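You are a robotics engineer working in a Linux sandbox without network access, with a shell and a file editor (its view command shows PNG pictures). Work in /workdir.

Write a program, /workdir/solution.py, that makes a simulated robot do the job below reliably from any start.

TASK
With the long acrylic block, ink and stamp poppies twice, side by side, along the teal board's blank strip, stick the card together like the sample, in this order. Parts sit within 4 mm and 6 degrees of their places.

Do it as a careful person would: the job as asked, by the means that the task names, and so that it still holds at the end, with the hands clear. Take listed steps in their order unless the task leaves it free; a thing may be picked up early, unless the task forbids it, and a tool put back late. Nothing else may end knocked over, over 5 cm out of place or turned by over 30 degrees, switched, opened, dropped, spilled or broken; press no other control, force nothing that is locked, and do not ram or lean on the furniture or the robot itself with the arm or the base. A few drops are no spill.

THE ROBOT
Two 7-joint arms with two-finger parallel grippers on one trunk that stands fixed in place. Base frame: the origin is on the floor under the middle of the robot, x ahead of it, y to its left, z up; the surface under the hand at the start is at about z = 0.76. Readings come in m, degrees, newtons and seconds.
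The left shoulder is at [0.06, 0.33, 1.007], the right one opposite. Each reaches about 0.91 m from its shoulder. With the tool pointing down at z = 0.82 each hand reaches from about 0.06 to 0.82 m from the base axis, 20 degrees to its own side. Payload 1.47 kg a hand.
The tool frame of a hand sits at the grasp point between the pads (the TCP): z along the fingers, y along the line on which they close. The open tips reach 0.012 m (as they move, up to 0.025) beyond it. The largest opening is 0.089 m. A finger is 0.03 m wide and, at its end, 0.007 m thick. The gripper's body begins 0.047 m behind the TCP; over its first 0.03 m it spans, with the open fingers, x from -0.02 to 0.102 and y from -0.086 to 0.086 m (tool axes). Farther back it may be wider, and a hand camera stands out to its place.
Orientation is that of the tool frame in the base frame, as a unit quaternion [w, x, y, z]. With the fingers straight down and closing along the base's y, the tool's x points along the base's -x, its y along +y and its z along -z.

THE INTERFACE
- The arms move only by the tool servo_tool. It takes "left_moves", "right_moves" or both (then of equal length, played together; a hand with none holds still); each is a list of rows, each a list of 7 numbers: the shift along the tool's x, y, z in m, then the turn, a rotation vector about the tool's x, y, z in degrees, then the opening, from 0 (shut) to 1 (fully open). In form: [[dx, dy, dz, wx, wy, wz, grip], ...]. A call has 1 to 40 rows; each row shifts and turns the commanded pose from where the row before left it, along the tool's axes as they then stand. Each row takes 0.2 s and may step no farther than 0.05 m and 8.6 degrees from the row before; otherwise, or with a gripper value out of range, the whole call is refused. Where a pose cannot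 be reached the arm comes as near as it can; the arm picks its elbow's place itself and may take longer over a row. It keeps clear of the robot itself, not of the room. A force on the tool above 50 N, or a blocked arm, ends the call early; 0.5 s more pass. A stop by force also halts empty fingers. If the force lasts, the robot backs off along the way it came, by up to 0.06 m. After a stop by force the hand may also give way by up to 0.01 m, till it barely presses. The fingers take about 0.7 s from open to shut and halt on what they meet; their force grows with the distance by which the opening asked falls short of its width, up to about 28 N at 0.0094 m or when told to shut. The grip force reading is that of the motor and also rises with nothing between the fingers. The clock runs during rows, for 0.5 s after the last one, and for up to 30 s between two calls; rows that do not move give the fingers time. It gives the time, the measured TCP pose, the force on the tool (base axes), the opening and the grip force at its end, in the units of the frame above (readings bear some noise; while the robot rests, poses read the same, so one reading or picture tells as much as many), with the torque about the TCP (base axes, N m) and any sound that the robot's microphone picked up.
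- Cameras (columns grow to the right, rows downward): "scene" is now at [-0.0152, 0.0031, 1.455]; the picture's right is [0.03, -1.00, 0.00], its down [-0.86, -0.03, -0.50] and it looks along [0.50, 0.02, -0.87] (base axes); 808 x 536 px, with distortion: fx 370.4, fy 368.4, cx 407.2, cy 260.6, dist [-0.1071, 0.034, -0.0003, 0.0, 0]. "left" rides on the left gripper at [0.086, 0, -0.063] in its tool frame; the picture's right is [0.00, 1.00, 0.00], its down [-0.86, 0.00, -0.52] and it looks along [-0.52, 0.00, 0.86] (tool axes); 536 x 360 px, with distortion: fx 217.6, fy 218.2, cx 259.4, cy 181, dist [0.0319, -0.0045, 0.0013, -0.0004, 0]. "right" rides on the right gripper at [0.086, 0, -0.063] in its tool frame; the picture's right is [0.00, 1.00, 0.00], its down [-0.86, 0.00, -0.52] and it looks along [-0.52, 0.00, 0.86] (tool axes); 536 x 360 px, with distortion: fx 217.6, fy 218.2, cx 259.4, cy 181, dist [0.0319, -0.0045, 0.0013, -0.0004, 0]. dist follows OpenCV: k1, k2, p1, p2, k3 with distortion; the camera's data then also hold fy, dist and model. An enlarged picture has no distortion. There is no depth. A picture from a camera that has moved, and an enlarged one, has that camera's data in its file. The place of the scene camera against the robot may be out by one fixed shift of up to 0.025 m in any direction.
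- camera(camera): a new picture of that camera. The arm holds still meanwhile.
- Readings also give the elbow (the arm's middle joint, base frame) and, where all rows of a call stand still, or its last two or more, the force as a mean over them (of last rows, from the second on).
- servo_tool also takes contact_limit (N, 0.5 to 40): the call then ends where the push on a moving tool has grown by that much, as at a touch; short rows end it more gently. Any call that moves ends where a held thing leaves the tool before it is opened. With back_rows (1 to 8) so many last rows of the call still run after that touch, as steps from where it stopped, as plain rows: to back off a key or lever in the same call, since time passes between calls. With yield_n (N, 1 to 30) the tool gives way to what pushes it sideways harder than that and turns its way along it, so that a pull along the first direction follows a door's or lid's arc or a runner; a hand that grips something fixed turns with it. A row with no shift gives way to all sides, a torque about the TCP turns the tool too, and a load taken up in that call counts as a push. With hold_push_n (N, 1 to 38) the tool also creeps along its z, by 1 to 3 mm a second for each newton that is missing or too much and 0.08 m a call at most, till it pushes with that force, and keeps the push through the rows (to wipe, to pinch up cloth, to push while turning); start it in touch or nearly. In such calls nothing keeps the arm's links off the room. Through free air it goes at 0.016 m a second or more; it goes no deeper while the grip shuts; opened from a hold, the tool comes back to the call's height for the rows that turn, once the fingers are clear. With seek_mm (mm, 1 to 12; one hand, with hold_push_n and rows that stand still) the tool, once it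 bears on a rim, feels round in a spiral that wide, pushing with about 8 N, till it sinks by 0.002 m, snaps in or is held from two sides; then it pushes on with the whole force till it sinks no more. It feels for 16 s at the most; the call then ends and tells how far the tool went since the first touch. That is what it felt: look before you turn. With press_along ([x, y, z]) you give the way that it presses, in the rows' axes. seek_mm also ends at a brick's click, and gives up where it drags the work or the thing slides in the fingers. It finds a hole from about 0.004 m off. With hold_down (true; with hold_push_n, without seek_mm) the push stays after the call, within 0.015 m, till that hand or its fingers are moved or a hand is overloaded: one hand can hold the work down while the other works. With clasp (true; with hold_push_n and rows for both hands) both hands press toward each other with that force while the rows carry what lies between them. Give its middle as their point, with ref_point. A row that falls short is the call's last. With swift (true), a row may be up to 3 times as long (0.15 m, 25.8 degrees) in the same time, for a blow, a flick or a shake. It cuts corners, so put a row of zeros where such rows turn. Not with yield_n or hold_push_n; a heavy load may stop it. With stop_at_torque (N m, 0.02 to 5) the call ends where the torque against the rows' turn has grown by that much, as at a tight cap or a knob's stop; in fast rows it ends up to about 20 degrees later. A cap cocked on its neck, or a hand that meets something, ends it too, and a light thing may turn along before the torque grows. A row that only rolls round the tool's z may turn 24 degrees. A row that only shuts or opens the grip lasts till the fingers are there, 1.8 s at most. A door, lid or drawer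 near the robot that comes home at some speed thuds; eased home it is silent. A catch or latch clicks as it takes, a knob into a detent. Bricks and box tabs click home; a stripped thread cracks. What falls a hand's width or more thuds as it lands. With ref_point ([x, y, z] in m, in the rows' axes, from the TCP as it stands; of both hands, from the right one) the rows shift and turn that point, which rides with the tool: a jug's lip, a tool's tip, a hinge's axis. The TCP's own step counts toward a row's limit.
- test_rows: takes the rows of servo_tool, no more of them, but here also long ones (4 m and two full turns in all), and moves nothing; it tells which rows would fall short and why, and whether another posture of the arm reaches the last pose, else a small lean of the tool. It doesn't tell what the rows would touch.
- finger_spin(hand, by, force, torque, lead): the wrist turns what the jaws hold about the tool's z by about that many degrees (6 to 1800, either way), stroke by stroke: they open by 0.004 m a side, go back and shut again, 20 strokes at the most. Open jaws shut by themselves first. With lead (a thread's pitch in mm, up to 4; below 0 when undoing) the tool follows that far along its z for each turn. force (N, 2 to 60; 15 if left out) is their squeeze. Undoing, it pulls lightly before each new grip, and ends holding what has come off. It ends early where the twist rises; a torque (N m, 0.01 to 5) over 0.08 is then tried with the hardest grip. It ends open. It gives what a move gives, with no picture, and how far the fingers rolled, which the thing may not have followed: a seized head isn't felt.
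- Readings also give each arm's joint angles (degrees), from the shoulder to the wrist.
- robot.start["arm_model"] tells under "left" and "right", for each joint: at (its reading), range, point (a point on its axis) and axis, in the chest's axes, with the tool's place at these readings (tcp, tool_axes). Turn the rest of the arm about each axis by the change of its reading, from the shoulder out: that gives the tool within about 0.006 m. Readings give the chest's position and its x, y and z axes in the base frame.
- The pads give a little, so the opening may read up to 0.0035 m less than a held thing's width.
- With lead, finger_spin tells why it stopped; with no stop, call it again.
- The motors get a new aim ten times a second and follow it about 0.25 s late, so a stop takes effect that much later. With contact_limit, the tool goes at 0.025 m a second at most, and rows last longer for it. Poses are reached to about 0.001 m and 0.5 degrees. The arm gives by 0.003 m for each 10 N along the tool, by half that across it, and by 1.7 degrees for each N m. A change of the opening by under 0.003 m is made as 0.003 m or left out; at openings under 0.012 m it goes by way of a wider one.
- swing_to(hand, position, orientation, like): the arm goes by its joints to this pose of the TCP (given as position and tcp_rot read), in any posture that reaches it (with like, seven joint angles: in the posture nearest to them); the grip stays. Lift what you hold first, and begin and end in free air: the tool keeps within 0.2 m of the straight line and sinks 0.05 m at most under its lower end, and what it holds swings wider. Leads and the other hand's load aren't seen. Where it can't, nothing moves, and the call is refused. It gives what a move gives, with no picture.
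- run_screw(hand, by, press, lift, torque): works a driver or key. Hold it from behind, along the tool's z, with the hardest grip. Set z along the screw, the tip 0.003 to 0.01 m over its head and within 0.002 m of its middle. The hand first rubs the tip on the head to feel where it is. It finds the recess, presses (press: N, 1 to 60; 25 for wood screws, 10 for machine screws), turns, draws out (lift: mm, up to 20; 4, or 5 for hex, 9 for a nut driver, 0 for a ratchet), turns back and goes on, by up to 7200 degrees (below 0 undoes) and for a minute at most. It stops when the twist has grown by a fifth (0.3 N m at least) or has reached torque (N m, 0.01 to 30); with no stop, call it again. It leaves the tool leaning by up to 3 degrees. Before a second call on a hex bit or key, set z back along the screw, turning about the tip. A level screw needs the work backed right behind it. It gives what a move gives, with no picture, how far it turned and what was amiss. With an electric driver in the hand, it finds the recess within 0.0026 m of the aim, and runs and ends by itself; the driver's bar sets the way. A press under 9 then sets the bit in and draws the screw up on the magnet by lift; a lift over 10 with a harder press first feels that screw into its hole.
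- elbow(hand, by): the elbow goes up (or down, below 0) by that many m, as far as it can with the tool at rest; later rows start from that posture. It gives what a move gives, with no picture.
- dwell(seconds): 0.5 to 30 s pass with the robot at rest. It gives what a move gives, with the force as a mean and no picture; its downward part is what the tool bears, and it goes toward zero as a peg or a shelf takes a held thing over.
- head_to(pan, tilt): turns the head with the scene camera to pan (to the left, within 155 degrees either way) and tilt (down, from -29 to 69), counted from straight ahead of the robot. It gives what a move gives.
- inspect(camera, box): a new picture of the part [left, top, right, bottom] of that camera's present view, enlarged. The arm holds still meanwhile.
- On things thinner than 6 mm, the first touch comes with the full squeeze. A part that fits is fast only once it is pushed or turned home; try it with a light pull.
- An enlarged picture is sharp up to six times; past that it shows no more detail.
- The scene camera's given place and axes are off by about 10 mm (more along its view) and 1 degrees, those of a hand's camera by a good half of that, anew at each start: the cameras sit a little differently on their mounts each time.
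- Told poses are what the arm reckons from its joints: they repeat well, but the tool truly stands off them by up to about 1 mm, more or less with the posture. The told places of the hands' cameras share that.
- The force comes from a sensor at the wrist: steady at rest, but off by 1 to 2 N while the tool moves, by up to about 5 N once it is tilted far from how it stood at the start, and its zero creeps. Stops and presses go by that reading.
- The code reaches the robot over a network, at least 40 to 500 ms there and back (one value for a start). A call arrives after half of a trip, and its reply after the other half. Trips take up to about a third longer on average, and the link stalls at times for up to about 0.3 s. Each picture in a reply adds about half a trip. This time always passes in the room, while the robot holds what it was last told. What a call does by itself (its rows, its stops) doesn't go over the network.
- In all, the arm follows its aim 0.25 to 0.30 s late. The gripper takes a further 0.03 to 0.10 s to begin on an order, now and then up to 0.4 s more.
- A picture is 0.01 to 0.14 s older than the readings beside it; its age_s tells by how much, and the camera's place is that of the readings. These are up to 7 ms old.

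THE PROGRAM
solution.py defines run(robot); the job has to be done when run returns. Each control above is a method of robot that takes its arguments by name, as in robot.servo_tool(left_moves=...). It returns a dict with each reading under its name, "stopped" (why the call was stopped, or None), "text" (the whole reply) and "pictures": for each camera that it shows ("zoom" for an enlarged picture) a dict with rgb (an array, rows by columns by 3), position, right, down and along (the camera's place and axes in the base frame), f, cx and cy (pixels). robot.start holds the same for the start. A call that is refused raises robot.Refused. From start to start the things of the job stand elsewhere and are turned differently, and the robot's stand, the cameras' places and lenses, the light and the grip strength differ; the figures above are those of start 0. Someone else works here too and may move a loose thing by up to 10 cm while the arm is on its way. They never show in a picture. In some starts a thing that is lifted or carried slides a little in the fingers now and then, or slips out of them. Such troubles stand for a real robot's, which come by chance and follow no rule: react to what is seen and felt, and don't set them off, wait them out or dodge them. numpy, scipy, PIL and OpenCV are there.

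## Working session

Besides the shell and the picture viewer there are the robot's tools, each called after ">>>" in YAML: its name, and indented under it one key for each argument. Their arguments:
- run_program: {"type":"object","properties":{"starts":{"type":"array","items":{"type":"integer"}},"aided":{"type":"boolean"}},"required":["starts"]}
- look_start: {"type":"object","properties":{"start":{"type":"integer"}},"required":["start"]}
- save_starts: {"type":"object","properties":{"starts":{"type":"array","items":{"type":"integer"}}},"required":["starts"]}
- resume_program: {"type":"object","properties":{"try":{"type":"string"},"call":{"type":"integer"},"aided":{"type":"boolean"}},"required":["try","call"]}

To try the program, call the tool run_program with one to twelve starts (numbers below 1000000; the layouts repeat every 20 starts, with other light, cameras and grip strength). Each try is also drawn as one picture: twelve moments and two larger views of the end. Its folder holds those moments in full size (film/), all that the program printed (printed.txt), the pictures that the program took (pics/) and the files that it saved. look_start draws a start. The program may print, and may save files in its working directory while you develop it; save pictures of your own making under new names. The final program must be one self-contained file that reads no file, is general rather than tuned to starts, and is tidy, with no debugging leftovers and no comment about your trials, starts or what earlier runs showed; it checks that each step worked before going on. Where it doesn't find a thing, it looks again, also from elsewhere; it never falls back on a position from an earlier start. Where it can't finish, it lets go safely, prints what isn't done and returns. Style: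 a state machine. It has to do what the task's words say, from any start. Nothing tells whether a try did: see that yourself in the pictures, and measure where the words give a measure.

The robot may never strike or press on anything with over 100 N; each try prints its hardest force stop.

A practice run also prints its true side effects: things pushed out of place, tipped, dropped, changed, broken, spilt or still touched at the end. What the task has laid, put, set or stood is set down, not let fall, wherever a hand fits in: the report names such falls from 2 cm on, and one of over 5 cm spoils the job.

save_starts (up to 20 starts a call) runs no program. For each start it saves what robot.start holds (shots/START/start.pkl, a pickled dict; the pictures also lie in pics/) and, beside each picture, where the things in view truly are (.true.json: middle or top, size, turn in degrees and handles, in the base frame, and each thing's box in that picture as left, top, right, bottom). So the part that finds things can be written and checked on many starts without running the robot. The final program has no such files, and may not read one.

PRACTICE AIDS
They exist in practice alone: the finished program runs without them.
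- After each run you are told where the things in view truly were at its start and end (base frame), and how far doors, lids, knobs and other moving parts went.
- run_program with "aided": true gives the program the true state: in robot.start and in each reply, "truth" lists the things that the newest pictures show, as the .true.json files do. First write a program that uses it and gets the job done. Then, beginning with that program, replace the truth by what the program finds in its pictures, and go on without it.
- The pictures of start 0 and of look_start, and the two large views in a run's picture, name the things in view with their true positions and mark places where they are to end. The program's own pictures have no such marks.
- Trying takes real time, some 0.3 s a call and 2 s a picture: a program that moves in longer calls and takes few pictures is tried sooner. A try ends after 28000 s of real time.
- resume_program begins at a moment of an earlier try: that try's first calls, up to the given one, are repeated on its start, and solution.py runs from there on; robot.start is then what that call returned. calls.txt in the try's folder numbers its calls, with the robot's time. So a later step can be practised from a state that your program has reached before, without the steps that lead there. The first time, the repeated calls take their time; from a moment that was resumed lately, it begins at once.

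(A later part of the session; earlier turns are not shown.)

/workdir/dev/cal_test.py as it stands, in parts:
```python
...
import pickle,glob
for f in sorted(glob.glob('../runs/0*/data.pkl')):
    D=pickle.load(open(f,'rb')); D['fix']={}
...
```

```bash
cd /workdir/runs; for r in 04[1-9] 05[0-9] 06[0-9]; do for d in ${r}_start*; do [ -d $d ] || continue; f=$(ls $d/*.txt | grep -vE "calls|printed|log.txt" | head -1); if [ -n "$f" ]; then echo "== $f ($(wc -l < $f) lines)"; head -14 $f | cut -c1-200; fi; done; done 2>/dev/null | head -230
```

```text
== 041_start12/exp.txt (35 lines)
3 8.9 gap 26.7 (341.0, 186.0, 789.0, -90.0, 1) (341.0, 186.0, 780.0, -89.0, 0) [-0.4 -0.1] -0.8
0.6 8.9 gap 24.8 (341.0, 185.0, 790.0, -89.0, 0) (341.0, 185.0, 780.0, -91.0, 0) [-0.6 -0.6] -1.7
1.4 8.9 gap 26.0 (342.0, 186.0, 790.0, -89.0, 0) (342.0, 185.0, 780.0, -90.0, 0) [-0.2 -1. ] -0.7
8 8.9 gap 32.1 (341.0, 186.0, 789.0, -90.0, 0) (341.0, 186.0, 780.0, -90.0, 0) [ 0.  -0.1] -0.7
3 5 gap 26.7 (341.0, 186.0, 787.0, -89.0, 1) (341.0, 186.0, 780.0, -91.0, 0) [-0.2 -0.3] -1.3
3 8.9 gap 26.7 (341.0, 185.0, 789.0, -90.0, 0) (341.0, 185.0, 780.0, -90.0, 0) [-0.2 -0.4] 0.4
0.6 8.9 gap 24.8 (341.0, 185.0, 790.0, -90.0, 1) (341.0, 185.0, 780.0, -89.0, 0) [-0.1  0.2] 0.2
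1.4 8.9 gap 26.0 (342.0, 185.0, 790.0, -89.0, 0) (342.0, 185.0, 780.0, -91.0, 0) [-0.   0.4] -1.6
8 8.9 gap 32.1 (341.0, 185.0, 789.0, -89.0, 0) (341.0, 185.0, 780.0, -90.0, 0) [-0.  -0.1] -0.9
3 5 gap 26.7 (341.0, 185.0, 786.0, -89.0, 0) (341.0, 185.0, 780.0, -90.0, 0) [-0.2 -0.1] -0.8
3 8.9 gap 26.7 (341.0, 186.0, 790.0, -90.0, 0) (341.0, 186.0, 780.0, -90.0, 0) [-0.3 -0.1] -1.4
0.6 8.9 gap 24.8 (342.0, 186.0, 789.0, -89.0, 0) (341.0, 186.0, 780.0, -91.0, 0) [-0.2 -0. ] -1.3
1.4 8.9 gap 26.0 (341.0, 185.0, 789.0, -90.0, 0) (341.0, 185.0, 780.0, -89.0, 0) [-0.3 -0. ] -0.0
8 8.9 gap 32.1 (341.0, 185.0, 789.0, -89.0, 0) (341.0, 185.0, 780.0, -90.0, 0) [-0.2 -1.2] -0.8
== 042_start12/exp.txt (30 lines)
1 -4 gap 24.4 held -66.9 -86.0 -94.0 [-0.5 -0. ] -3.8
2 -4 gap 24.4 held -68.9 -86.0 -94.0 [-0.4 -0.3] -2.8
3 -4 gap 23.9 held -69.4 -88.0 -92.0 [ 0.1 -0.8] -1.0
1 -2 gap 23.9 held -70.9 -89.0 -90.0 [-0.2 -0.4] 0.1
2 -2 gap 23.9 held -71.8 -89.0 -91.0 [ 0.3 -0.3] -0.5
3 -2 gap 23.9 held -71.1 -89.0 -90.0 [0.1 1. ] -0.9
1 -1 gap 23.9 held -68.9 -89.0 -91.0 [ 0.2 -0.8] -0.7
2 -1 gap 23.7 held -70.7 -89.0 -90.0 [ 0.2 -0.2] 0.1
3 -1 gap 23.9 held -70.8 -89.0 -90.0 [-0.   0.4] -0.5
1 2 gap 23.9 held -73.1 -92.0 -87.0 [0.1 0.6] 4.1
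2 2 gap 23.9 held -74.9 -92.0 -86.0 [-0.1 -0.7] 4.2
3 2 gap 23.9 held -73.5 -92.0 -86.0 [-0.5  0.6] 4.1
1 4 gap 24.4 held -76.1 -94.0 -85.0 [-0.5  0.3] 3.9
2 4 gap 23.9 held -75.1 -93.0 -86.0 [-0.1 -0.1] 4.1
== 045_start12/exp.txt (24 lines)
extra 0.25 F 0.5 0.4 [ 0.1 -0.9  2. ] hand [-0.1  4.   0.1] poppy [0 1 0 0] card [0 0 0 0]
extra 0.25 F 1.0 0.6 [-0.1 -0.2  0.3] hand [-0.8 -3.2 -0.2] poppy [-1 -1  0  0] card [-1  0  0  0]
extra 0.5 F 0.7 0.4 [-0.2 -1.4  2.4] hand [0.1 3.6 0. ] poppy [0 1 0 0] card [0 0 0 0]
extra 0.5 F 1.0 0.8 [0.4 1.3 3.2] hand [-0.1 -3.5 -0.3] poppy [ 1 -1  0  0] card [1 0 0 0]
extra 0.75 F 0.7 2.8 [ 0.  -1.7  3. ] hand [ 0.4  3.7 -0.1] poppy [0 1 0 0] card [0 0 0 0]
extra 0.75 F 0.8 2.0 [0.  3.3 4.9] hand [-0.2 -2.2  0. ] poppy [-1 -1  0  0] card [-1  0  0  0]
extra 1.0 F 0.7 2.7 [-0.1 -2.   2.8] hand [ 0.2  3.9 -0.1] poppy [1 1 0 0] card [0 0 0 0]
extra 1.0 F 0.7 2.8 [-0.1  2.2  3.7] hand [ 0.  -3.5 -0.2] poppy [ 0 -1  0  0] card [0 0 0 0]
extra 1.3 F 0.4 2.2 [ 0.2 -1.9  2.6] hand [-0.8  2.9 -0.2] poppy [-1  1  0  0] card [-1  0  0  0]
extra 1.3 F 0.7 2.3 [0.2 2.7 5.1] hand [ 0.3 -1.2  0. ] poppy [ 1 -1  0  0] card [1 0 0 0]
extra 1.6 F 0.6 5.1 [-0.5 -1.8  3.7] hand [ 0.1  2.3 -0.1] poppy [0 1 0 0] card [0 0 0 0]
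extra 1.6 F 0.8 4.3 [0.2 3.3 5.9] hand [ 0.6 -2.6 -0.1] poppy [ 0 -1  0  0] card [0 0 0 0]
PRESS poppy [0 1 0 0] card [0 0 0 0]
extra 0.75 F 0.8 2.2 [ 0.  -0.4  2.5] hand [-0.3  4.8 -0.4] poppy [0 2 0 0] card [0 0 0 0]
== 046_start12/exp.txt (19 lines)
[('red paper poppy', [0.254, 0.042, 0.774], -78.0, ['name', 'centre', 'size', 'yaw', 'tilt', 'foot_top_z']), ('orange paper poppy', [0.256, 0.009, 0.774], -91.0, ['name', 'centre', 'size', 'yaw', 'til
orange paper at [256   9 774 -91] down True [255.3 -14.8 800.3] [ 0.2 -0.2  0. ]
   0 [255.4 -13.8 800.3] [ 0.1 -0.1 -0.4] [0 0 0 0] [1 0 0 0]
   1 [255.2 -11.6 800.3] [ 0.  -0.1 -0.1] [0 0 0 0] [1 0 0 0]
   2 [256.2 -10.6 800.5] [ 0.2  0.  -0.2] [0 0 0 0] [1 0 0 0]
   3 [255.8  -8.5 800.5] [ 0.2 -0.1  0. ] [0 0 0 0] [1 0 0 0]
   4 [255.8  -7.5 800.5] [ 0.3  0.1 -0.4] [0 0 0 0] [1 0 0 0]
   5 [255.6  -5.7 800.4] [ 0.1  0.  -0.2] [0 0 0 0] [1 0 0 0]
   6 [255.6  -4.7 800.2] [0.1 0.1 0. ] [0 0 0 0] [1 0 0 0]
  after [ 0 -1  0  0] [1 0 0 0]
red paper at [0. 0. 0. 0.] down False [  0.   23.9 798.3] [-0.1  0.   0.2]
   0 [ -0.   22.9 798.4] [-0.1 -0.1  0.1] [0. 0. 0. 0.] [0 0 0 0]
   1 [2.000e-01 2.080e+01 7.985e+02] [-0.1  0.   0.1] [0. 0. 0. 0.] [0 0 0 0]
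   2 [1.000e-01 1.970e+01 7.986e+02] [ 0.   0.1 -0.1] [0. 0. 0. 0.] [0 0 0 0]
== 047_start12/exp.txt (28 lines)
orange paper at [256   9 774 -91] down True [250.3 -13.7 800.4] [0.4 0.  0.6]
   0 [251.1 -11.3 800.3] [0.  0.  0.1] [0 0 0 0] [1 0 0 0]
   1 [251.  -10.6 800.5] [ 0.2  0.1 -0.1] [0 0 0 0] [1 0 0 0]
   2 [250.6  -8.2 800.3] [ 0.1  0.1 -0.1] [0 0 0 0] [1 0 0 0]
   3 [250.7  -7.5 800.3] [ 0.   0.2 -0.3] [0 0 0 0] [1 0 0 0]
   4 [250.7  -5.5 800.5] [-0.1  0.  -0.1] [0 0 0 0] [1 0 0 0]
   5 [250.3  -4.4 800.2] [ 0.1  0.  -0.2] [0 0 0 0] [1 0 0 0]
  after [0 0 0 0] [1 0 0 0]
red paper at [254  42 774 -78] down True [249.5  64.2 800.5] [0.2 0.  0.2]
   0 [249.1  62.9 800.5] [ 0.3 -0.2 -0.1] [0 0 0 0] [0 0 0 0]
   1 [249.5  60.6 800.4] [0.2 0.1 0. ] [ 0 -1  0  0] [0 0 0 0]
   2 [248.4  59.8 800.2] [ 0.1 -0.1 -0.1] [ 0 -1  0  0] [0 0 0 0]
   3 [248.8  57.8 800.4] [ 0.3 -0.3 -0.2] [ 0 -1  0  0] [0 0 0 0]
  after [0 0 0 0] [0 0 0 0]
== 048_start12/exp.txt (28 lines)
orange paper at [256   9 774 -91] down False [258.5 -20.5 798.6] [0. 0. 0.]
   0 [257.9 -18.5 798.6] [0. 0. 0.] [0 0 0 0] [0 0 0 0]
   1 [257.9 -18.3 799. ] [-0.2 -1.8 -0.1] [0 0 0 0] [0 0 0 0]
   2 [257.8 -15.7 798.6] [ 0.  -0.1  0. ] [0 3 0 1] [0 0 0 0]
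   3 [257.7 -14.5 798.7] [ 0.1  0.  -0.1] [0 4 0 1] [0 0 0 0]
   4 [258.6 -12.5 798.7] [ 0.1 -0.2  0.2] [0 6 0 1] [0 0 0 0]
   5 [258.6 -11.6 798.7] [-0.1 -0.1  0.2] [0 7 0 1] [0 0 0 0]
  after [0 7 0 1] [0 0 0 0]
red paper at [253  42 774 -78] down False [255.2  71.6 798.6] [-0.1 -0.4  0.1]
   0 [254.5  69.8 798.7] [-0.6 -0.4  0.3] [0 0 0 0] [0 0 0 0]
   1 [254.4  68.4 798.6] [-0.1 -0.3  0.1] [ 0 -1  0 -1] [0 0 0 0]
   2 [254.8  66.3 798.5] [-0.4  0.   0.1] [ 0 -3  0 -2] [0 0 0 0]
   3 [254.9  65.4 798.6] [-0.3 -0.2 -0.2] [ 0 -4  0 -3] [0 0 0 0]
  after [ 0 -4  0 -3] [0 0 0 0]
== 049_start12/exp.txt (18 lines)
OPENING 0 0.0 22.6
OPENING 3 0.0041 0.2
OPENING 12 0.012 0.1
0 CLING [309  61 779 -89   4] [295  61 777 -90   4] [ 0.  -0.1  0. ] 
   after 3 s [309  61 779 -89   4]
   opened 15 [308  61 779 -88   4] [294  61 777 -89   4]
   opened 24 [307  62 775 -87   1] [293  62 773 -88   1]
   rocked [307  63 775 -87   1] [293  62 773 -88   1]
1 CLING [307  63 775 -87   1] [293  63 773 -88   1] [-0.2 -0.3 -0.3] 
   after 3 s [307  63 775 -87   1]
   opened 15 [307  63 775 -87   1] [293  63 773 -88   1]
   opened 24 [307  63 775 -87   1] [293  63 773 -88   1]
   rocked [307  63 775 -87   1] [292  63 773 -88   1]
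2 CLING [306  63 781 -87   6] [293  63 778 -88   6] [ 0.1  0.4 -0.7] 
== 050_start12/exp.txt (24 lines)
[256  62 774 -90   0] [254  86 774 -90   0]
press 3 1  [2.4, 2.5, 2.4, 2.5, 2.6, 3.3, 0.4]  [254  86 774 -90   0]
   side [0.2, 0.2, 0.1, 0.1, 0.1, 0.1, 0.8, 1.1, 3.0, 2.9, 2.8, 5.1] moved [-1 -1  0  0  0] card [295  60 772 -90   0]
press 4 1  [2.8, 2.9, 5.8, 0.7]  [254  85 774 -90   0]
   side [0.3, 0.3, 0.2, 1.9, 2.6, 3.7] moved [-1  0  0  0  0] card [295  60 772 -90   0]
press 5 1  [2.6, 4.6, 4.5, 4.6, 4.6, 3.9, 6.7, 0.7]  [254  85 774 -90   0]
   side [0.0, 0.2, 0.1, 1.1, 1.5, 2.9, 2.9, 2.9, 5.9] moved [0 0 0 0 0] card [295  60 772 -90   0]
press 6 1  [2.6, 5.5, 5.4, 6.5, 0.3]  [254  85 774 -90   0]
   side [0.2, 0.7, 0.9, 2.9, 2.8, 2.8, 5.9, 4.6, 5.5, 6.9, 7.1, 7.8, 6.9, 7.4, 7.2, 8.8] moved [0 0 0 0 0] card [295  57 772 -90   0]
press 9 1  [2.5, 8.1, 8.2, 6.4, 10.2, 0.4] CLING [254  82 780 -90   4]
press 9 0.5 rock [3.1, 8.6, 5.2, 0.8]  [253  78 774 -90   1]
press 9 1  [2.8, 8.2, 6.8, 9.5, 1.0]  [253  78 774 -90   1]
   side [0.2, 0.2, 0.0, 0.1, 0.2, 0.1, 0.1, 0.3, 0.1, 0.1, 0.2, 0.2, 0.3, 0.2, 0.3, 0.3] moved [1 0 0 0 0] card [294  48 773 -90   1]
press 9 1  [4.5, 7.6, 7.5, 10.2, 0.6]  [254  73 774 -90   1]
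== 051_start12/exp.txt (13 lines)
light 1 CLING [-0.5  0.2  3.1]  [256   9 777 -91   2] [295  60 774 -90   2]
   wipe [[-1.0, 2.6], [-1.7, 2.9], [-1.6, 2.8], [-1.8, 3.1]] [256   9 774 -91   0] [295  60 772 -90   0]
light 13 CLING [-0.3  1.   2.5]  [256   9 777 -91   2] [295  60 774 -90   2]
   wipe [[-1.5, 2.6], [-1.7, 3.1], [-1.6, 2.9], [-1.9, 3.2]] [256   9 774 -91   0] [295  60 772 -90   0]
light 14 CLING [-0.4  0.5  2.3]  [254  42 778 -78   2] [295  60 774 -90   2]
   wipe [[-0.1, 2.8], [-1.8, 2.8], [-1.7, 3.2], [-1.8, 3.1]] [254  42 774 -78   0] [295  60 772 -90   0]
light 23 CLING [0.1 0.  2.3]  [256   9 777 -91   2] [294  60 774 -90   2]
   wipe [[-1.0, 2.6], [-1.4, 2.9], [-1.3, 2.7], [-2.7, 2.5]] [256   9 774 -91   0] [295  60 772 -90   0]
light [(2.5,), (3.1,), (2.8,), (2.6,), (2.6,), (2.5,), (3.5,), (2.3,), (2.5,), (2.5,), (2.3,), (2.4,), (3.3,), (2.5,), (2.3,), (2.7,), (2.4,), (2.7,), (2.7,), (2.6,), (3.0,), (2.8,), (2.7,), (2.3,)] [
hard 21 CLING [-2.1  2.5  7.3]  [256   9 777 -91   2] [295  60 774 -90   2]
   wipe [[-1.7, 3.1], [-1.6, 3.2], [-1.5, 3.3], [-1.9, 3.2]] [257   9 774 -91   0] [295  60 772 -90   0]
hard [(4.5,), (5.6,), (4.4,), (5.1,), (4.9,), (6.6,), (7.8,), (4.6,), (4.7,), (7.9,), (4.9,), (4.9,), (4.0,), (4.9,), (7.3,), (5.0,), (4.8,), (5.0,), (7.3,), (7.7,), (5.3,), (7.3,), (8.0,), (4.0,)] [2
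hard+slide [(4.4, -1.7, 2.6), (6.9, -1.3, 2.2), (7.2, 1.6, 3.0), (5.0, 1.8, 3.1), (4.8, -1.9, 3.0), (5.3, -1.6, 2.7), (8.1, 1.8, 3.0), (5.2, 1.3, 3.1), (8.2, -2.1, 2.6), (5.8, 0.3, 3.5), (4.6, 2.5, 3.
== 054_start12/exp.txt (34 lines)
slow [-0.1, -0.2, 1.8]  held 0.8 d 0 y 90
None
9+wipe [-1.6, 2.6]  held 0.3 d 0 y 90 stopped in row 1 (left hand): the force on the tool changed by as much as was asked; the commanded pose now lies on the row's line, as far along as the tool got
9+wipe [2.4, 4.3]  held 0.9 d 0 y 90 
9+wipe [-1.3, 2.7]  held 0.5 d 0 y 90 
9+wipe [1.8, 2.8]  held 1.2 d 0 y 90 
9+wipe [-0.9, 2.7]  held 0.8 d 0 y 90 
9+wipe [2.1, 3.4]  held 0.6 d 0 y 90 
9+wipe [-1.6, 2.5]  held 0.6 d 0 y 90 
9+wipe [2.3, 3.2]  held 0.9 d 0 y 90 
9+wipe [-1.7, 2.3]  held 0.8 d 0 y 90 
9+wipe [0.2, 0.4]  held 0.4 d 0 y 90 
9+wipe [-2.3, 3.0]  held 0.4 d 0 y 90 
9+wipe [1.5, 2.9]  held 0.8 d -1 y 90 
== 055_start12/exp.txt (2 lines)
flat slow F [2.3, 3.0, 2.5, 2.4, 2.2, 3.1, 3.0, 2.9] clings [(11, 0, [256, 9, 776, -91, 1]), (27, 0, [256, 9, 777, -91, 1])] end [254  42 774 -78   0] [256   9 774 -91   0] [295  60 772 -90   0]
y15 slow F [5.0, 4.8, 4.6, 4.2, 4.7, 7.0, 8.4, 5.9] clings [] end [256 107 774 -90   0] [257 -14 774 -93   1] [296  64 772 -90   0]
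== 057_start14/exp.txt (29 lines)
fresh free max 2.8 moved 1
3 (0, 0)  F2.8 -> BOND max 3.6 moved 0
  landed
9 (0, 0)  F9.2 slid [ 0  1 -3] -> free max 1.6 moved 0
9 (0, 35)  F9.7 -> free max 2.1 moved 0
9 (0, -35)  F8.6 -> free max 1.8 moved 0
3 (0, 0)  F4.6 -> free max 2.4 moved 2
9 (0, 0) wipe F8.7 -> free max 3.0 moved 1
9 (0, 35) wipe F9.8 -> free max 1.9 moved 0
9 (0, -35) wipe F9.9 -> free max 1.7 moved 0
3 (0, 35)  F4.6 -> free max 1.8 moved 0
3 (0, 0)  F4.7 -> free max 1.7 moved 1
9 (0, 0)  F8.5 -> free max 2.0 moved 0
9 (0, 35)  F9.0 -> free max 1.9 moved 1
== 058_start14/exp.txt (28 lines)
fresh BOND n9 [0.0, 0.0, 1.6, 2.6] max 2.6 moved 1 card [0 0] z772 t0
3 (0, 0)  F2.8 -> BOND n5 [0.0, 1.3, 1.7, 2.7] max 2.7 moved 0 card [0 0] z772 t0
9 (0, 0)  F9.6 -> BOND n9 [0.5, 0.8, 2.5, 2.6] max 2.6 moved 1 card [0 0] z772 t0
9 (0, 35)  F8.5 -> BOND n5 [0.2, 1.1, 1.7, 2.9] max 2.9 moved 0 card [0 0] z772 t0
9 (0, -35)  F9.0 -> BOND n8 [0.7, 0.3, 2.5, 3.0] max 3.0 moved 1 card [0 0] z772 t0
3 (0, 0)  F4.0 -> BOND n6 [-0.1, 1.8, 2.5, 5.0] max 5.0 moved 0 card [0 0] z772 t0
9 (0, 0) wipe F9.0 -> BOND n9 [0.0, 1.2, 1.9, 2.8] max 2.8 moved 1 card [0 0] z772 t0
9 (0, 35) wipe F8.6 -> BOND n5 [0.0, 0.1, 1.8, 2.9] max 2.9 moved 0 card [0 0] z772 t0
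9 (0, -35) wipe F9.4 -> BOND n7 [0.0, 0.8, 1.2, 2.6] max 2.6 moved 0 card [0 0] z772 t0
3 (0, 35)  F4.6 -> BOND n7 [0.3, 0.2, 1.8, 3.2] max 3.2 moved 1 card [0 0] z772 t0
3 (0, 0)  F4.4 -> BOND n10 [0.3, 2.4, 2.4, 4.2] max 4.2 moved 1 card [0 0] z772 t0
9 (0, 0)  F9.4 -> BOND n8 [0.7, 2.4, 2.3, 4.5] max 4.5 moved 1 card [0 0] z772 t0
9 (0, 35)  F9.0 -> BOND n7 [0.1, 0.9, 1.0, 2.8] max 2.8 moved 1 card [0 0] z772 t0
9 (0, -35)  F9.0 CLING(card 775) -> BOND n4 [0.2, 1.0, 1.0, 3.3] max 3.3 moved 0 card [0 0] z772 t0
== 059_start14/exp.txt (6 lines)
strip BOND n10 [0.0, 2.5, 2.4, 5.4] max 5.4 moved 1 card [0 0] z772 t0
strip BOND n6 [-0.1, 1.4, 2.0, 3.3] max 3.3 moved 1 card [-1  0] z772 t0
low BOND n6 [0.1, 0.0, 2.4, 2.6] max 2.6 moved 1 card [0 0] z772 t0
centre -52 FREE n10 [0.0, 1.5, 0.1, 0.3] max 1.5 moved 3 card [0 0] z772 t0
centre -21 FREE n9 [0.0, -0.2, -0.2, 0.1] max 1.1 moved 3 card [0 0] z772 t0
strip BOND n6 [0.0, 0.1, 0.2, 2.6] max 2.6 moved 0 card [0 0] z772 t0
== 060_start14/exp.txt (15 lines)
strip stop True went 4.1 F [0.2 1.  0. ] moved [ 0 -1  0] card [0 0] z772 t0 stopped in row 10 (left hand): the force on the tool changed by as much as was asked; the 
strip stop True went 4.8 F [0.5 0.7 3.2] moved [-1  0  0] card [0 0] z772 t0 stopped in row 10 (left hand): the force on the tool changed by as much as was asked; the 
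strip stop True went 3.8 F [0.2 0.7 0. ] moved [0 0 0] card [0 0] z772 t0 stopped in row 9 (left hand): the force on the tool changed by as much as was asked; the c
strip stop True went 3.2 F [-0.3  0.5  0.7] moved [0 1 0] card [0 0] z772 t0 stopped in row 10 (left hand): the force on the tool changed by as much as was asked; the 
strip stop True went 3.5 F [0.4 1.1 0. ] moved [0 0 0] card [0 0] z772 t0 stopped in row 9 (left hand): the force on the tool changed by as much as was asked; the c
strip stop True went 4.2 F [0.3 0.1 0.8] moved [0 0 0] card [0 0] z772 t0 stopped in row 10 (left hand): the force on the tool changed by as much as was asked; the 
strip from 36: [] fz 0.6 moved 3 card [0 0] z772 t0
centre -52 from 29: [0.6, 0.9, 1.0, 0.9, 0.9, 1.0, 1.0, 0.9, 0.9, 0.0] fz -0.3 moved 3 card [0 0] z772 t0
 press 3 0.5 F2.8 from 45: [] fz 0.0 moved 0 card [-1  0] z772 t0
 press 9 1 F10.2 from 27: [1.2, 1.4, 1.4, 1.4, 1.4, 1.4, 1.4, 1.5, 1.4, 0.6] fz 0.0 moved 2 card [0 0] z772 t0
 press 20 3 F18.7 from 45: [] fz -0.2 moved 0 card [0 0] z772 t0
centre -21 from 44: [] fz -0.2 moved 3 card [0 0] z772 t0
 press 3 0.5 F3.5 from 1: [0.5, 0.2, 0.2, 0.4, 0.3, 0.3, 0.3, 0.2, 0.3, 0.2, 0.3, 0.3, 0.3, 0.2, 0.3, 0.3, 0.3, 0.3, 0.3, 0.3, 0.3, 0.5, 0.4, 0.4, 0.4, 0.4, 0.4, 0.4, 0.4, 0.4, 0.5, 0.5, 0.5, 0.6, 0.5
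 press 9 1 F8.8 CLING(card 774) from 19: [0.5, 0.6, 0.5, 0.5, 0.4, 0.5, 0.5, 0.5, 0.4, 1.1, 1.1, 1.1, 1.2, 1.1, 1.2, 1.1, 1.1, 1.2, 2.4, 2.6, 2.7, 3.0, 2.9, 2.9, 2.9, 2.8] fz 1.3 moved 1 card [0 0] z7
== 061_start14/exp.txt (14 lines)
(0, 0) True tip middle above top -0.4 F [-0.8  0.8  2.4] T [-0.02  0.02  0.  ] lean [ 0.1 -0.1  0.2]
(0, 5) True tip middle above top 0.79 F [-0.5  0.7  2.4] T [0.04 0.01 0.01] lean [-4.8  0.2  0.1]
(0, 10) True tip middle above top 2.51 F [0.2 0.3 0.6] T [0.03 0.01 0.01] lean [-10.3  -0.2  -0.5]
(0, 15) True tip middle above top 3.78 F [ 0.  -1.4  2.5] T [-0.02 -0.01  0.01] lean [-15.1  -0.    0.4]
(0, 25) True tip middle above top 6.24 F [-0.1  0.4  0.8] T [-0.02 -0.04  0.02] lean [-24.8   0.   -0.1]
(0, -5) True tip middle above top 0.99 F [0.  0.  0.3] T [-0.03  0.01  0.01] lean [ 4.7  0.2 -0.1]
(0, -10) True tip middle above top 2.5 F [-0.1  0.6  0.8] T [-0.02  0.02  0.  ] lean [10.2 -0.3  0.4]
(0, -20) True tip middle above top 4.83 F [-0.4  1.   3. ] T [0.03 0.02 0.01] lean [20.  -0.  -0.2]
(5, 0) True tip middle above top 0.09 F [-0.2  0.1  1. ] T [-0.01  0.    0.01] lean [ 0.1 -4.9  0.2]
(10, 0) True tip middle above top 0.48 F [0.2 0.4 1.1] T [ 0.02 -0.01  0.02] lean [ 0.2 -9.9 -0.2]
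(20, 0) True tip middle above top 1.33 F [0.4 0.1 0.8] T [ 0.03 -0.05  0.03] lean [ -0.3 -20.    0.1]
(-5, 0) True tip middle above top 0.11 F [-0.3 -0.1  0.6] T [-0.03  0.    0.01] lean [0.1 5.3 0.1]
(-10, 0) True tip middle above top 0.48 F [-0.5  0.1  1.7] T [0.   0.02 0.  ] lean [0.2 9.9 0.1]
(-20, 0) True tip middle above top 0.99 F [ 0.1 -1.1  2.4] T [-0.07  0.07  0.01] lean [-0.2 19.8  0.1]
== 062_start14/exp.txt (16 lines)
 black poppy  (8, 0) dz -0.5 F [[-0.4, 0.7, 2.7], [-0.9, 0.4, 2.2]] clings [] moved [ 0 -1  0] card [0 0] z772 t0
 green banner (8, 0) dz -0.2 F [[-0.5, 0.9, 3.5], [-0.4, 0.7, 3.0]] clings [] moved [0 0 0] card [0 0] z772 t0
 red dotted b (8, 0) dz -0.2 F [[-0.6, 1.2, 2.4], [-0.7, 0.8, 3.1]] clings [] moved [0 0 0] card [0 0] z772 t0
 blank strip (8, 0) dz -0.4 F [[-0.4, 0.7, 2.8], [-0.5, 0.5, 2.4]] clings [] moved [0 1 0] card [0 0] z772 t0
 black poppy  (0, 10) dz -0.5 F [[0.0, 0.2, 3.3], [-0.3, 0.4, 2.9]] clings [22] moved [0 0 0] card [0 0] z772 t0
 green banner (0, 10) dz -0.2 F [[-0.5, 0.5, 2.9], [-0.4, 0.3, 2.9]] clings [] moved [0 0 0] card [0 0] z772 t0
 red dotted b (0, 10) dz -0.3 F [[-0.8, 0.3, 3.1], [-0.5, 0.7, 2.6]] clings [] moved [0 0 0] card [0 0] z772 t0
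 blank strip (0, 10) dz -0.2 F [[-0.4, 0.4, 2.8], [-0.6, 0.0, 2.6]] clings [] moved [0 1 0] card [0 0] z772 t0
 black poppy  (8, 8) dz -0.2 F [[-0.4, 0.2, 2.9], [-0.5, 0.3, 3.4]] clings [] moved [ 0 -1  0] card [0 0] z772 t0
 green banner (8, 8) dz -0.2 F [[-0.7, 0.5, 3.0], [-0.9, 0.0, 3.2]] clings [] moved [0 0 0] card [0 0] z772 t0
```

```bash
cd /workdir/dev; ls -lt --time-style=+%H:%M exp*.py resume*.py | awk '{print $6,$7,$5}' | tr '\n' ';'; echo; ls -ldt --time-style=+%H:%M ../runs/0[3-7]* | awk '{print $6,$7}' | sed 's/..\/runs\///' | awk '{split($2,a,"_"); if(a[1]!=p){printf "%s@%s ", a[1], $1}; p=a[1]}'; echo; grep -lE "bond|BOND|FREE" *.py
```

```text
02:36 exp35.py 3951;02:17 exp34.py 3533;23:10 exp33.py 2726;21:28 exp32.py 3647;21:17 exp31.py 3245;19:40 exp30.py 9982;18:18 resume_probe.py 1908;17:51 exp26.py 8395;15:34 exp25.py 7139;14:58 exp24.py 7252;14:53 exp23.py 6396;14:26 exp22.py 5405;14:14 exp21.py 4072;13:38 exp20.py 3974;11:18 exp15.py 4001;09:34 exp14.py 4206;07:40 resume_parts.py 1980;07:21 exp13.py 3778;07:07 exp12.py 2702;07:07 explib.py 2082;06:43 exp11.py 1850;06:39 exp10.py 1825;06:14 exp9.py 1494;04:43 exp8.py 1634;02:35 exp7.py 1683;01:48 exp6.py 2234;01:42 exp5.py 2967;01:24 exp4.py 1288;01:09 exp3.py 2012;01:04 exp2.py 1970;22:34 exp1.py 1429;
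079@02:35 078@02:13 077@02:07 076@23:25 075@23:09 074@22:17 073@21:46 072@21:28 071@21:14 070@20:24 069@20:02 068@19:11 067@18:38 066@18:09 065@17:45 064@16:45 063@16:45 064@16:45 061@16:45 062@16:45 059@16:44 060@16:44 058@16:44 057@16:44 056@16:44 055@16:44 054@16:44 053@16:44 052@16:44 051@16:44 050@16:44 049@16:44 048@16:44 046@16:44 047@16:44 045@16:44 043@16:44 042@16:44 044@16:44 041@16:44 040@16:44 039@16:44 038@16:44 035@16:44 037@16:44 036@16:44 033@16:44 034@16:44 031@16:44 032@16:44 030@16:44 
exp14.py
exp20.py
exp21.py
exp22.py
exp23.py
exp24.py
exp25.py
exp26.py
exp30.py
lib2.py
resume_parts.py
resume_probe.py
wrap.py
```

```bash
cd /workdir/runs; for d in 063_start* 066_start* 069_start* 072_start* 073_start*; do for f in $(ls $d/*.txt | grep -vE "calls|printed|log.txt"); do echo "== $f"; head -40 $f | cut -c1-190; done; done; echo; sed -n '/^def run/,$p' ../dev/exp26.py | cut -c1-220
```

```text
== 063_start14/exp.txt
 black poppy  (8, 0) dz -0.4 F [[-2.0, 2.3, 6.5], [-1.4, 0.5, 5.8]] clings [] moved [-1  0  0] card [0 0] z772 t0
 red paper po (8, 0) dz -0.2 F [[-1.6, 1.9, 6.1], [-1.7, 1.5, 5.9]] clings [] moved [0 0 0] card [0 0] z772 t0
 black poppy  (0, 0) dz -0.4 F [[-2.0, 3.2, 8.5], [-2.7, 2.6, 8.4]] clings [] moved [0 0 0] card [ 0 -1] z772 t0
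 red paper po (0, 0) dz -0.2 F [[-1.7, 2.9, 7.1], [-1.8, 2.7, 7.3]] clings [8] moved [0 0 0] card [ 0 -1] z772 t0
== 066_start10/exp.txt
laid FREE n23 max 0.1 moved 3 rel [-23  -3   2]
dab (0, 35) 7 lean 8   -> BOND n8 max 0.9 moved 1 rel [-23  -3   2]
dab (0, -35) 7 lean 8   -> BOND n6 max 2.9 moved 0 rel [-23  -3   2]
dab (0, 0) 7 lean 8   -> BOND n7 max 2.9 moved 0 rel [-23  -3   2]
dab (0, 35) 7 lean 8   -> BOND n6 max 2.7 moved 0 rel [-23  -3   2]
dab (0, 0) 7 lean 0   -> BOND n6 max 2.4 moved 0 rel [-23  -3   2]
dab (0, -35) 7 lean 8   -> BOND n5 max 1.5 moved 0 rel [-23  -3   2]
dab (0, 0) 3 lean 8   -> BOND n5 max 1.2 moved 0 rel [-23  -3   2]
dab (0, 0) 7 lean 8   -> BOND n6 max 2.2 moved 0 rel [-23  -3   2]
dab (0, 35) 7 lean 8   -> BOND n6 max 3.0 moved 0 rel [-23  -3   2]
dab (0, -35) 7 lean 8   -> BOND n6 max 2.8 moved 0 rel [-23  -3   2]
dab (0, 0) 7 lean 8   -> BOND n3 max 1.0 moved 0 rel [-23  -3   2]
dab (0, 35) 7 lean 8   -> BOND n7 max 2.4 moved -1 rel [-22  -3   2]
dab (0, 0) 7 lean 0   -> BOND n6 max 2.4 moved -1 rel [-23  -3   2]
dab (0, -35) 7 lean 8   -> BOND n6 max 2.5 moved -1 rel [-23  -3   2]
dab (0, 0) 3 lean 8   -> BOND n6 max 2.6 moved -1 rel [-23  -3   2]
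dab (0, 0) 7 lean 8   -> BOND n3 max 1.3 moved 0 rel [-23  -3   2]
== 069_start15/exp.txt
off [ 0.00138924 -0.00066469]
red dotte (-20.5, 0) BOND n7 [0.2, 0.5, 0.5, 0.7, 2.4] max 2.4 moved -1 rel [-21   0   2] card [ 0 -1] z772 t0
blank str None BOND n10 [0.0, 0.0, -0.1, 0.0, 2.0] max 2.0 moved 0 rel [15  1  2] card [ 0 -1] z772 t0
red dotte (47.5, 0) BOND n7 [0.3, -0.1, 0.0, -0.2, 2.2] max 2.2 moved 0 rel [48  0  2] card [ 1 -1] z772 t0
green ban None BOND n13 [-0.2, 0.8, 0.2, 0.2, 1.5] max 1.5 moved 0 rel [-40  32   2] card [0 0] z772 t0
red paper None BOND n15 [0.4, 0.4, 0.7, -0.2, 2.2] max 2.2 moved -1 rel [-40 -22   2] card [0 0] z772 t0
orange pa None BOND n15 [0.1, 0.1, 0.1, 0.0, 1.0] max 1.0 moved 0 rel [-40 -53   2] card [1 0] z772 t0
black pop (-40, -21) BOND n7 [-0.2, 0.2, 0.2, 0.1, 1.0] max 1.0 moved 0 rel [-40 -23   5] card [1 0] z772 t0
black pop (-40, -52) BOND n15 [0.1, 0.7, 0.7, 0.7, 1.7] max 1.7 moved 3 rel [-37 -54   5] card [1 0] z772 t0
red dotte (-20.5, 0) FREE n15 [0.7, 0.6, 0.6, 0.7, 0.4] max 0.7 moved 3 rel [-21  -4   2] card [1 0] z772 t0
red dotte (-20.5, 0) FREE n19 [-0.1, 0.1, 0.1, 0.1, 0.1] max 0.1 moved 3 rel [-21  -7   2] card [1 0] z772 t0
== 072_start7/exp.txt
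green pre6 FAIL gap 20.0 gf 17.7 dz 0.6 Fz 5.3 LEFT
green pre14 FAIL gap 20.0 gf 17.5 dz 0.4 Fz 11.1 LEFT
green pre6 sq1.5 OK   gap 20.0 gf 16.8 dz 0.7 Fz 6.1 -> gap 20.0 gf 26.8 up 13 tilt 0
green pre14 sq1.5 FAIL gap 20.0 gf 16.7 dz 0.3 Fz 10.8 LEFT
green hold8 FAIL gap 20.0 gf 17.7 dz 0.6 Fz 9.0 LEFT
green hold20 sq2 OK   gap 20.0 gf 15.6 dz 0.5 Fz 21.0 -> gap 20.0 gf 15.4 up 6 tilt 0
green lean10 pre6 OK   gap 20.0 gf 15.9 dz 0.3 Fz 4.8 -> gap 20.0 gf 16.4 up 14 tilt 0
green plain sq1.5 FAIL gap 18.1 gf 0.0 dz 2.4 Fz 3.4 -> gap 18.1 gf 0.1 up 0 tilt 0
green pre6 FAIL gap 16.3 gf 0.1 dz 1.9 Fz 8.5 -> gap 16.3 gf 0.1 up 0 tilt 0
green pre14 OK   gap 20.0 gf 17.1 dz 0.0 Fz 11.4 -> gap 20.0 gf 16.4 up 11 tilt 0
green pre6 sq1.5 FAIL gap 20.0 gf 26.2 dz 0.8 Fz 5.0 LEFT
green pre14 sq1.5 FAIL gap 18.1 gf 0.2 dz -3.5 Fz -1.7 -> gap 18.1 gf 0.0 up 0 tilt 0
green hold8 OK   gap 20.0 gf 16.4 dz 0.4 Fz 10.4 -> gap 20.0 gf 17.1 up 11 tilt 0
green hold20 sq2 FAIL gap 20.0 gf 14.8 dz 0.3 Fz 19.4 LEFT
green lean10 pre6 OK   gap 20.0 gf 17.0 dz 0.2 Fz 6.4 -> gap 20.0 gf 17.0 up 13 tilt 0
green plain sq1.5 FAIL  LEFT
== 073_start7/exp.txt
green pre6 OK   gap 20.0 gf 15.2 dz 0.4 Fz 4.6 up 8 t0 up 9 t0
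green lean6 OK   gap 20.0 gf 16.0 dz 0.3 Fz 3.9 up 9 t1 up 8 t1
green lean12 OK   gap 20.0 gf 18.4 dz 0.6 Fz 6.0 up 8 t1 up 8 t1
green lean24 OK   gap 20.0 gf 16.2 dz -0.2 Fz 3.3 up 9 t1 up 9 t1
green pre6 sq0.7 LOST close 
green pre10 shut LOST close 
green pre6 LOST lift gap 13.3 gf 1.7 dz 2.3 Fz 8.6
green lean6 LOST lift gap 20.0 gf 14.9 dz 0.3 Fz 3.9
green lean12 OK   gap 20.0 gf 14.7 dz 0.5 Fz 5.5 up 9 t1 up 9 t1
green lean24 OK   gap 20.0 gf 15.9 dz 0.2 Fz 5.6 up 8 t1 up 9 t1
green pre6 sq0.7 LOST close 
green pre10 shut LOST lift gap 0.0 gf 21.2 dz 1.2 Fz 10.1
green pre6 LOST lift gap 20.0 gf 16.2 dz 0.4 Fz 5.9
green lean6 OK   gap 20.0 gf 17.5 dz 0.3 Fz 4.2 up 9 t1 up 8 t1
green lean12 OK   gap 20.0 gf 16.7 dz 0.3 Fz 4.1 up 9 t1 up 9 t1
green lean24 OK   gap 20.0 gf 16.2 dz 0.3 Fz 5.2 up 9 t0 up 9 t0
green pre6 sq0.7 LOST lift gap 20.0 gf 26.6 dz 0.1 Fz 5.0
green pre10 shut OK   gap 20.0 gf 27.0 dz 0.3 Fz 7.9 up 8 t0 up 7 t0
red p pre6 OK   gap 25.2 gf 17.1 dz 0.6 Fz 3.5 up 9 t0 up 9 t0
red p lean6 LOST lift2 gap 25.2 gf 17.3 dz 0.5 Fz 4.2
red p lean12 OK   gap 25.2 gf 18.1 dz 0.0 Fz 7.1 up 9 t0 up 9 t1
red p lean24 LOST lift gap 22.9 gf 13.9 dz 1.1 Fz 6.9
red p pre6 sq0.7 LOST lift gap 25.2 gf 17.0 dz 0.2 Fz 5.3
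red p pre10 shut OK   gap 25.2 gf 27.3 dz 0.5 Fz 7.4 up 8 t0 up 8 t0
red p pre6 LOST lift gap 20.0 gf 0.0 dz 1.5 Fz 6.5
red p lean6 OK   gap 25.2 gf 17.5 dz 0.5 Fz 4.6 up 9 t0 up 9 t0
red p lean12 LOST lift gap 24.8 gf 17.6 dz 0.4 Fz 5.0
red p lean24 LOST lift gap 22.6 gf 14.5 dz 1.2 Fz 6.8
red p pre6 sq0.7 OK   gap 25.2 gf 26.8 dz 0.5 Fz 5.7 up 9 t0 up 8 t0
red p pre10 shut LOST lift gap 0.0 gf 21.4 dz 1.3 Fz 8.2
red p pre6 LOST go gap 25.2 gf 14.6 dz 0.6 Fz 5.0 up 9 t0
red p lean6 OK   gap 25.2 gf 16.8 dz 0.4 Fz 5.7 up 9 t0 up 8 t1
red p lean12 OK   gap 25.2 gf 17.4 dz 0.5 Fz 5.8 up 9 t1 up 8 t1
red p lean24 LOST lift gap 22.9 gf 15.2 dz 1.1 Fz 7.4
red p pre6 sq0.7 OK   gap 25.2 gf 25.8 dz 0.5 Fz 5.2 up 8 t1 up 9 t0
red p pre10 shut OK   gap 25.2 gf 26.4 dz 0.6 Fz 7.3 up 8 t1 up 7 t1

def run(robot):
    x = X(robot, 'right', 'red dotted border', (5, 70), near=(-20, 0)); d = -1
    log('laid', x.gentle(d, aside=-3))
    plan = [((0, 35), 7, 8), ((0, -35), 7, 8), ((0, 0), 7, 8), ((0, 35), 7, 8), ((0, 0), 7, 0), ((0, -35), 7, 8), ((0, 0), 3, 8), ((0, 0), 7, 8)] * 2
    for at, force, lean in plan:
        b = x.rel()[1]; d = -1 if b > 1 else 1 if b < -1 else -d
        t = x.dab(at, force, lean); log(t, '->', x.gentle(d, aside=-3))
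```

```bash
cd /workdir/runs; echo "057:"; sed -n 15,29p 057_start14/exp.txt | cut -c1-150; echo 058; sed -n 15,28p 058_start14/exp.txt | cut -c1-150; echo 050; sed -n 15,24p 050_start12/exp.txt | cut -c1-170; echo; awk '/^FINAL/{f=1} f{print}' 067_start10/log.txt | grep -E "touch|true (blank|black|orange|cream)|BONDS" | cut -c1-150 | head -50
```

```text
057:
9 (0, -35)  F9.4 CLING(card 774) -> free max 2.1 moved 1
3 (0, 0)  F4.7 -> free max 1.9 moved 0
9 (0, 0) wipe F8.6 -> free max 1.8 moved 1
9 (0, 35) wipe F8.4 -> free max 1.8 moved 1
9 (0, -35) wipe F9.4 -> free max 2.3 moved 1
3 (0, 35)  F2.8 -> free max 2.3 moved 0
3 (0, 0)  F4.7 -> free max 3.0 moved 0
9 (0, 0)  F8.3 -> free max 2.2 moved 0
9 (0, 35)  F8.4 -> free max 0.3 moved 0
9 (0, -35)  F9.5 -> free max 0.2 moved -1
3 (0, 0)  F4.5 -> free max 0.6 moved 0
9 (0, 0) wipe F9.8 -> free max 0.3 moved 1
9 (0, 35) wipe F9.6 -> free max 0.6 moved 0
9 (0, -35) wipe F8.5 -> free max 0.3 moved 0
3 (0, 35)  F4.6 -> free max 0.0 moved 1
058
3 (0, 0)  F2.8 -> BOND n8 [0.2, 0.9, 1.3, 2.7] max 2.7 moved 1 card [0 0] z772 t0
9 (0, 0) wipe F9.3 -> BOND n6 [0.1, 1.3, 2.1, 3.0] max 3.0 moved 0 card [0 0] z772 t0
9 (0, 35) wipe F9.3 -> BOND n8 [-0.1, 1.7, 2.3, 2.7] max 2.7 moved 1 card [0 0] z772 t0
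9 (0, -35) wipe F9.6 -> BOND n8 [0.3, 0.5, 2.5, 3.1] max 3.1 moved 1 card [0 0] z772 t0
3 (0, 35)  F3.5 -> BOND n8 [0.0, 1.7, 2.5, 2.8] max 2.8 moved 1 card [0 0] z772 t0
3 (0, 0)  F4.7 -> BOND n7 [0.2, 0.1, 2.1, 2.9] max 2.9 moved 1 card [0 0] z772 t0
9 (0, 0)  F9.0 -> BOND n7 [0.3, 0.4, 2.0, 2.9] max 2.9 moved 1 card [0 0] z772 t0
9 (0, 35)  F8.9 -> BOND n5 [0.0, -0.1, 1.0, 2.6] max 2.6 moved 0 card [0 0] z772 t0
9 (0, -35)  F8.4 -> BOND n9 [1.0, 2.4, 2.5, 4.2] max 4.2 moved 1 card [0 0] z772 t0
3 (0, 0)  F4.1 -> BOND n5 [0.1, 0.1, 1.9, 3.1] max 3.1 moved -1 card [0 0] z772 t0
9 (0, 0) wipe F8.7 -> BOND n8 [0.2, 1.4, 1.9, 2.9] max 2.9 moved 1 card [0 0] z772 t0
9 (0, 35) wipe F8.5 -> BOND n6 [0.1, 1.5, 2.3, 3.0] max 3.0 moved -1 card [0 0] z772 t0
9 (0, -35) wipe F8.4 -> BOND n7 [0.4, 0.4, 1.2, 3.1] max 3.1 moved 1 card [0 0] z772 t0
3 (0, 35)  F2.8 -> BOND n5 [0.1, 0.2, 1.5, 3.0] max 3.0 moved -1 card [0 0] z772 t0
050
   side [-0.3, -0.2, -0.1, -0.2, 0.1, 0.0, 0.1, -0.1, -0.3, -0.1, -0.1, -0.1, -0.1, -0.2, -0.1, -0.2] moved [0 0 0 0 0] card [294  43 773 -90   1]
press 9 1  [2.4, 8.1, 7.6, 8.8, 0.8]  [253  69 774 -90   1]
   side [0.0, 0.0, 0.0, 0.2, 0.1, 0.2, 0.1, 0.3, 0.3, 0.4, 0.3, 0.3, 0.2, 0.3, 0.4, 0.2] moved [ 0 -1  0  0  0] card [294  39 773 -89   1]
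press 9 1 rock [2.5, 8.8, 5.3, 0.7]  [252  62 774 -89   1]
   side [0.1, 0.1, 0.1, 0.1, 0.0, 0.1, -0.1, -0.2, -0.1, -0.1, 0.0, 0.0, 0.0, 0.2, 0.3, 0.4] moved [-1 -1  0  0  0] card [294  35 773 -87   1]
press 9 1  [2.6, 7.5, 6.5, 9.0, 0.4]  [252  58 774 -87   1]
   side [0.0, -0.2, -0.2, 0.4, 0.2, 0.3, 0.1, 0.1, 0.1, 0.2, 0.2, 0.2, 0.0, 0.1, 0.1, 0.2] moved [ 0 -2  0  0  0] card [294  31 773 -85   1]
press 20 3  [2.7, 8.4, 9.7, 14.8, 17.7, 19.6, 1.1]  [252  52 774 -85   1]
   landed [0.2533     0.0814     0.79856922]
   side [-0.2, -0.2, -0.2, -0.2, -0.1, -0.2, 0.0, -0.1, -0.2, -0.1, -0.1, -0.1, 0.0, 0.2, 0.1, 0.2] moved [-1 -2  0  0  0] card [295  27 773 -83   1]

   touch False at [287.7, -89.2, 801.2] tip 775.9 low 801.5 F [-0.2, 0.1, -0.3]
      true orange paper poppy: (302, -92, 774, -93, 0)
      true black poppy centre: (304, -91, 777, -91, 0)
      true orange paper poppy: (302, -92, 774, -94, 0)
      true black poppy centre: (304, -91, 777, -92, 0)
      true black poppy centre: (307, -91, 777, -92, 0)
      true black poppy centre: (302, -60, 777, -90, 0)
      true orange paper poppy: (300, -92, 774, -94, 0)
      true black poppy centre: (306, -91, 777, -92, 0)
   touch False at [286.4, -58.0, 801.0] tip 775.7 low 801.5 F [0.3, -0.1, 0.4]
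      true orange paper poppy: (300, -91, 774, -94, 0)
      true black poppy centre: (303, -59, 777, -92, 0)
      true black poppy centre: (303, -59, 777, -92, 1)
      true black poppy centre: (304, -60, 777, -92, 1)
      true black poppy centre: (303, -60, 777, -92, 1)
   touch False at [283.2, -6.4, 799.1] tip 773.8 low 799.1 F [0.0, 0.2, 0.0]
      true black poppy centre: (305, -91, 777, -92, 0)
   touch False at [279.6, -91.0, 799.3] tip 774.0 low 799.1 F [-0.2, 0.0, 0.2]
      true black poppy centre: (306, -90, 777, -92, 0)
      true orange paper poppy: (301, -91, 774, -94, 0)
      true black poppy centre: (306, -90, 777, -93, 0)
      true orange paper poppy: (302, -91, 774, -94, 0)
      true black poppy centre: (307, -90, 777, -92, 0)
      true orange paper poppy: (303, -92, 774, -94, 0)
      true black poppy centre: (308, -91, 777, -92, 0)
      true black poppy centre: (309, -91, 777, -92, 0)
      true orange paper poppy: (304, -92, 774, -94, 0)
      true black poppy centre: (303, -60, 777, -92, 1)
      true black poppy centre: (310, -91, 777, -92, 0)
      true orange paper poppy: (305, -92, 774, -94, 0)
   touch False at [280.4, -58.8, 798.9] tip 773.6 low 799.1 F [0.2, -0.4, 0.1]
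   touch False at [316.9, 48.4, 799.2] tip 773.9 low 799.1 F [0.3, 0.0, 0.2]
   touch False at [356.1, 48.7, 799.0] tip 773.7 low 799.1 F [-0.2, 0.0, -0.1]
      true blank strip: (357, -42, 774, -91, 0)
      true blank strip: (357, -43, 774, -91, 0)
      true blank strip: (357, -44, 774, -91, 0)
BONDS oraC FREE 18 0.2 d3 | redC ok 11 1.1 d1 | ban ok 9 1.5 d0 | ora FREE 18 0.5 d4 | red ok 14 1.7 d1 | low ok 12 2.5 d1 | str FREE 18 0.3 d4
```

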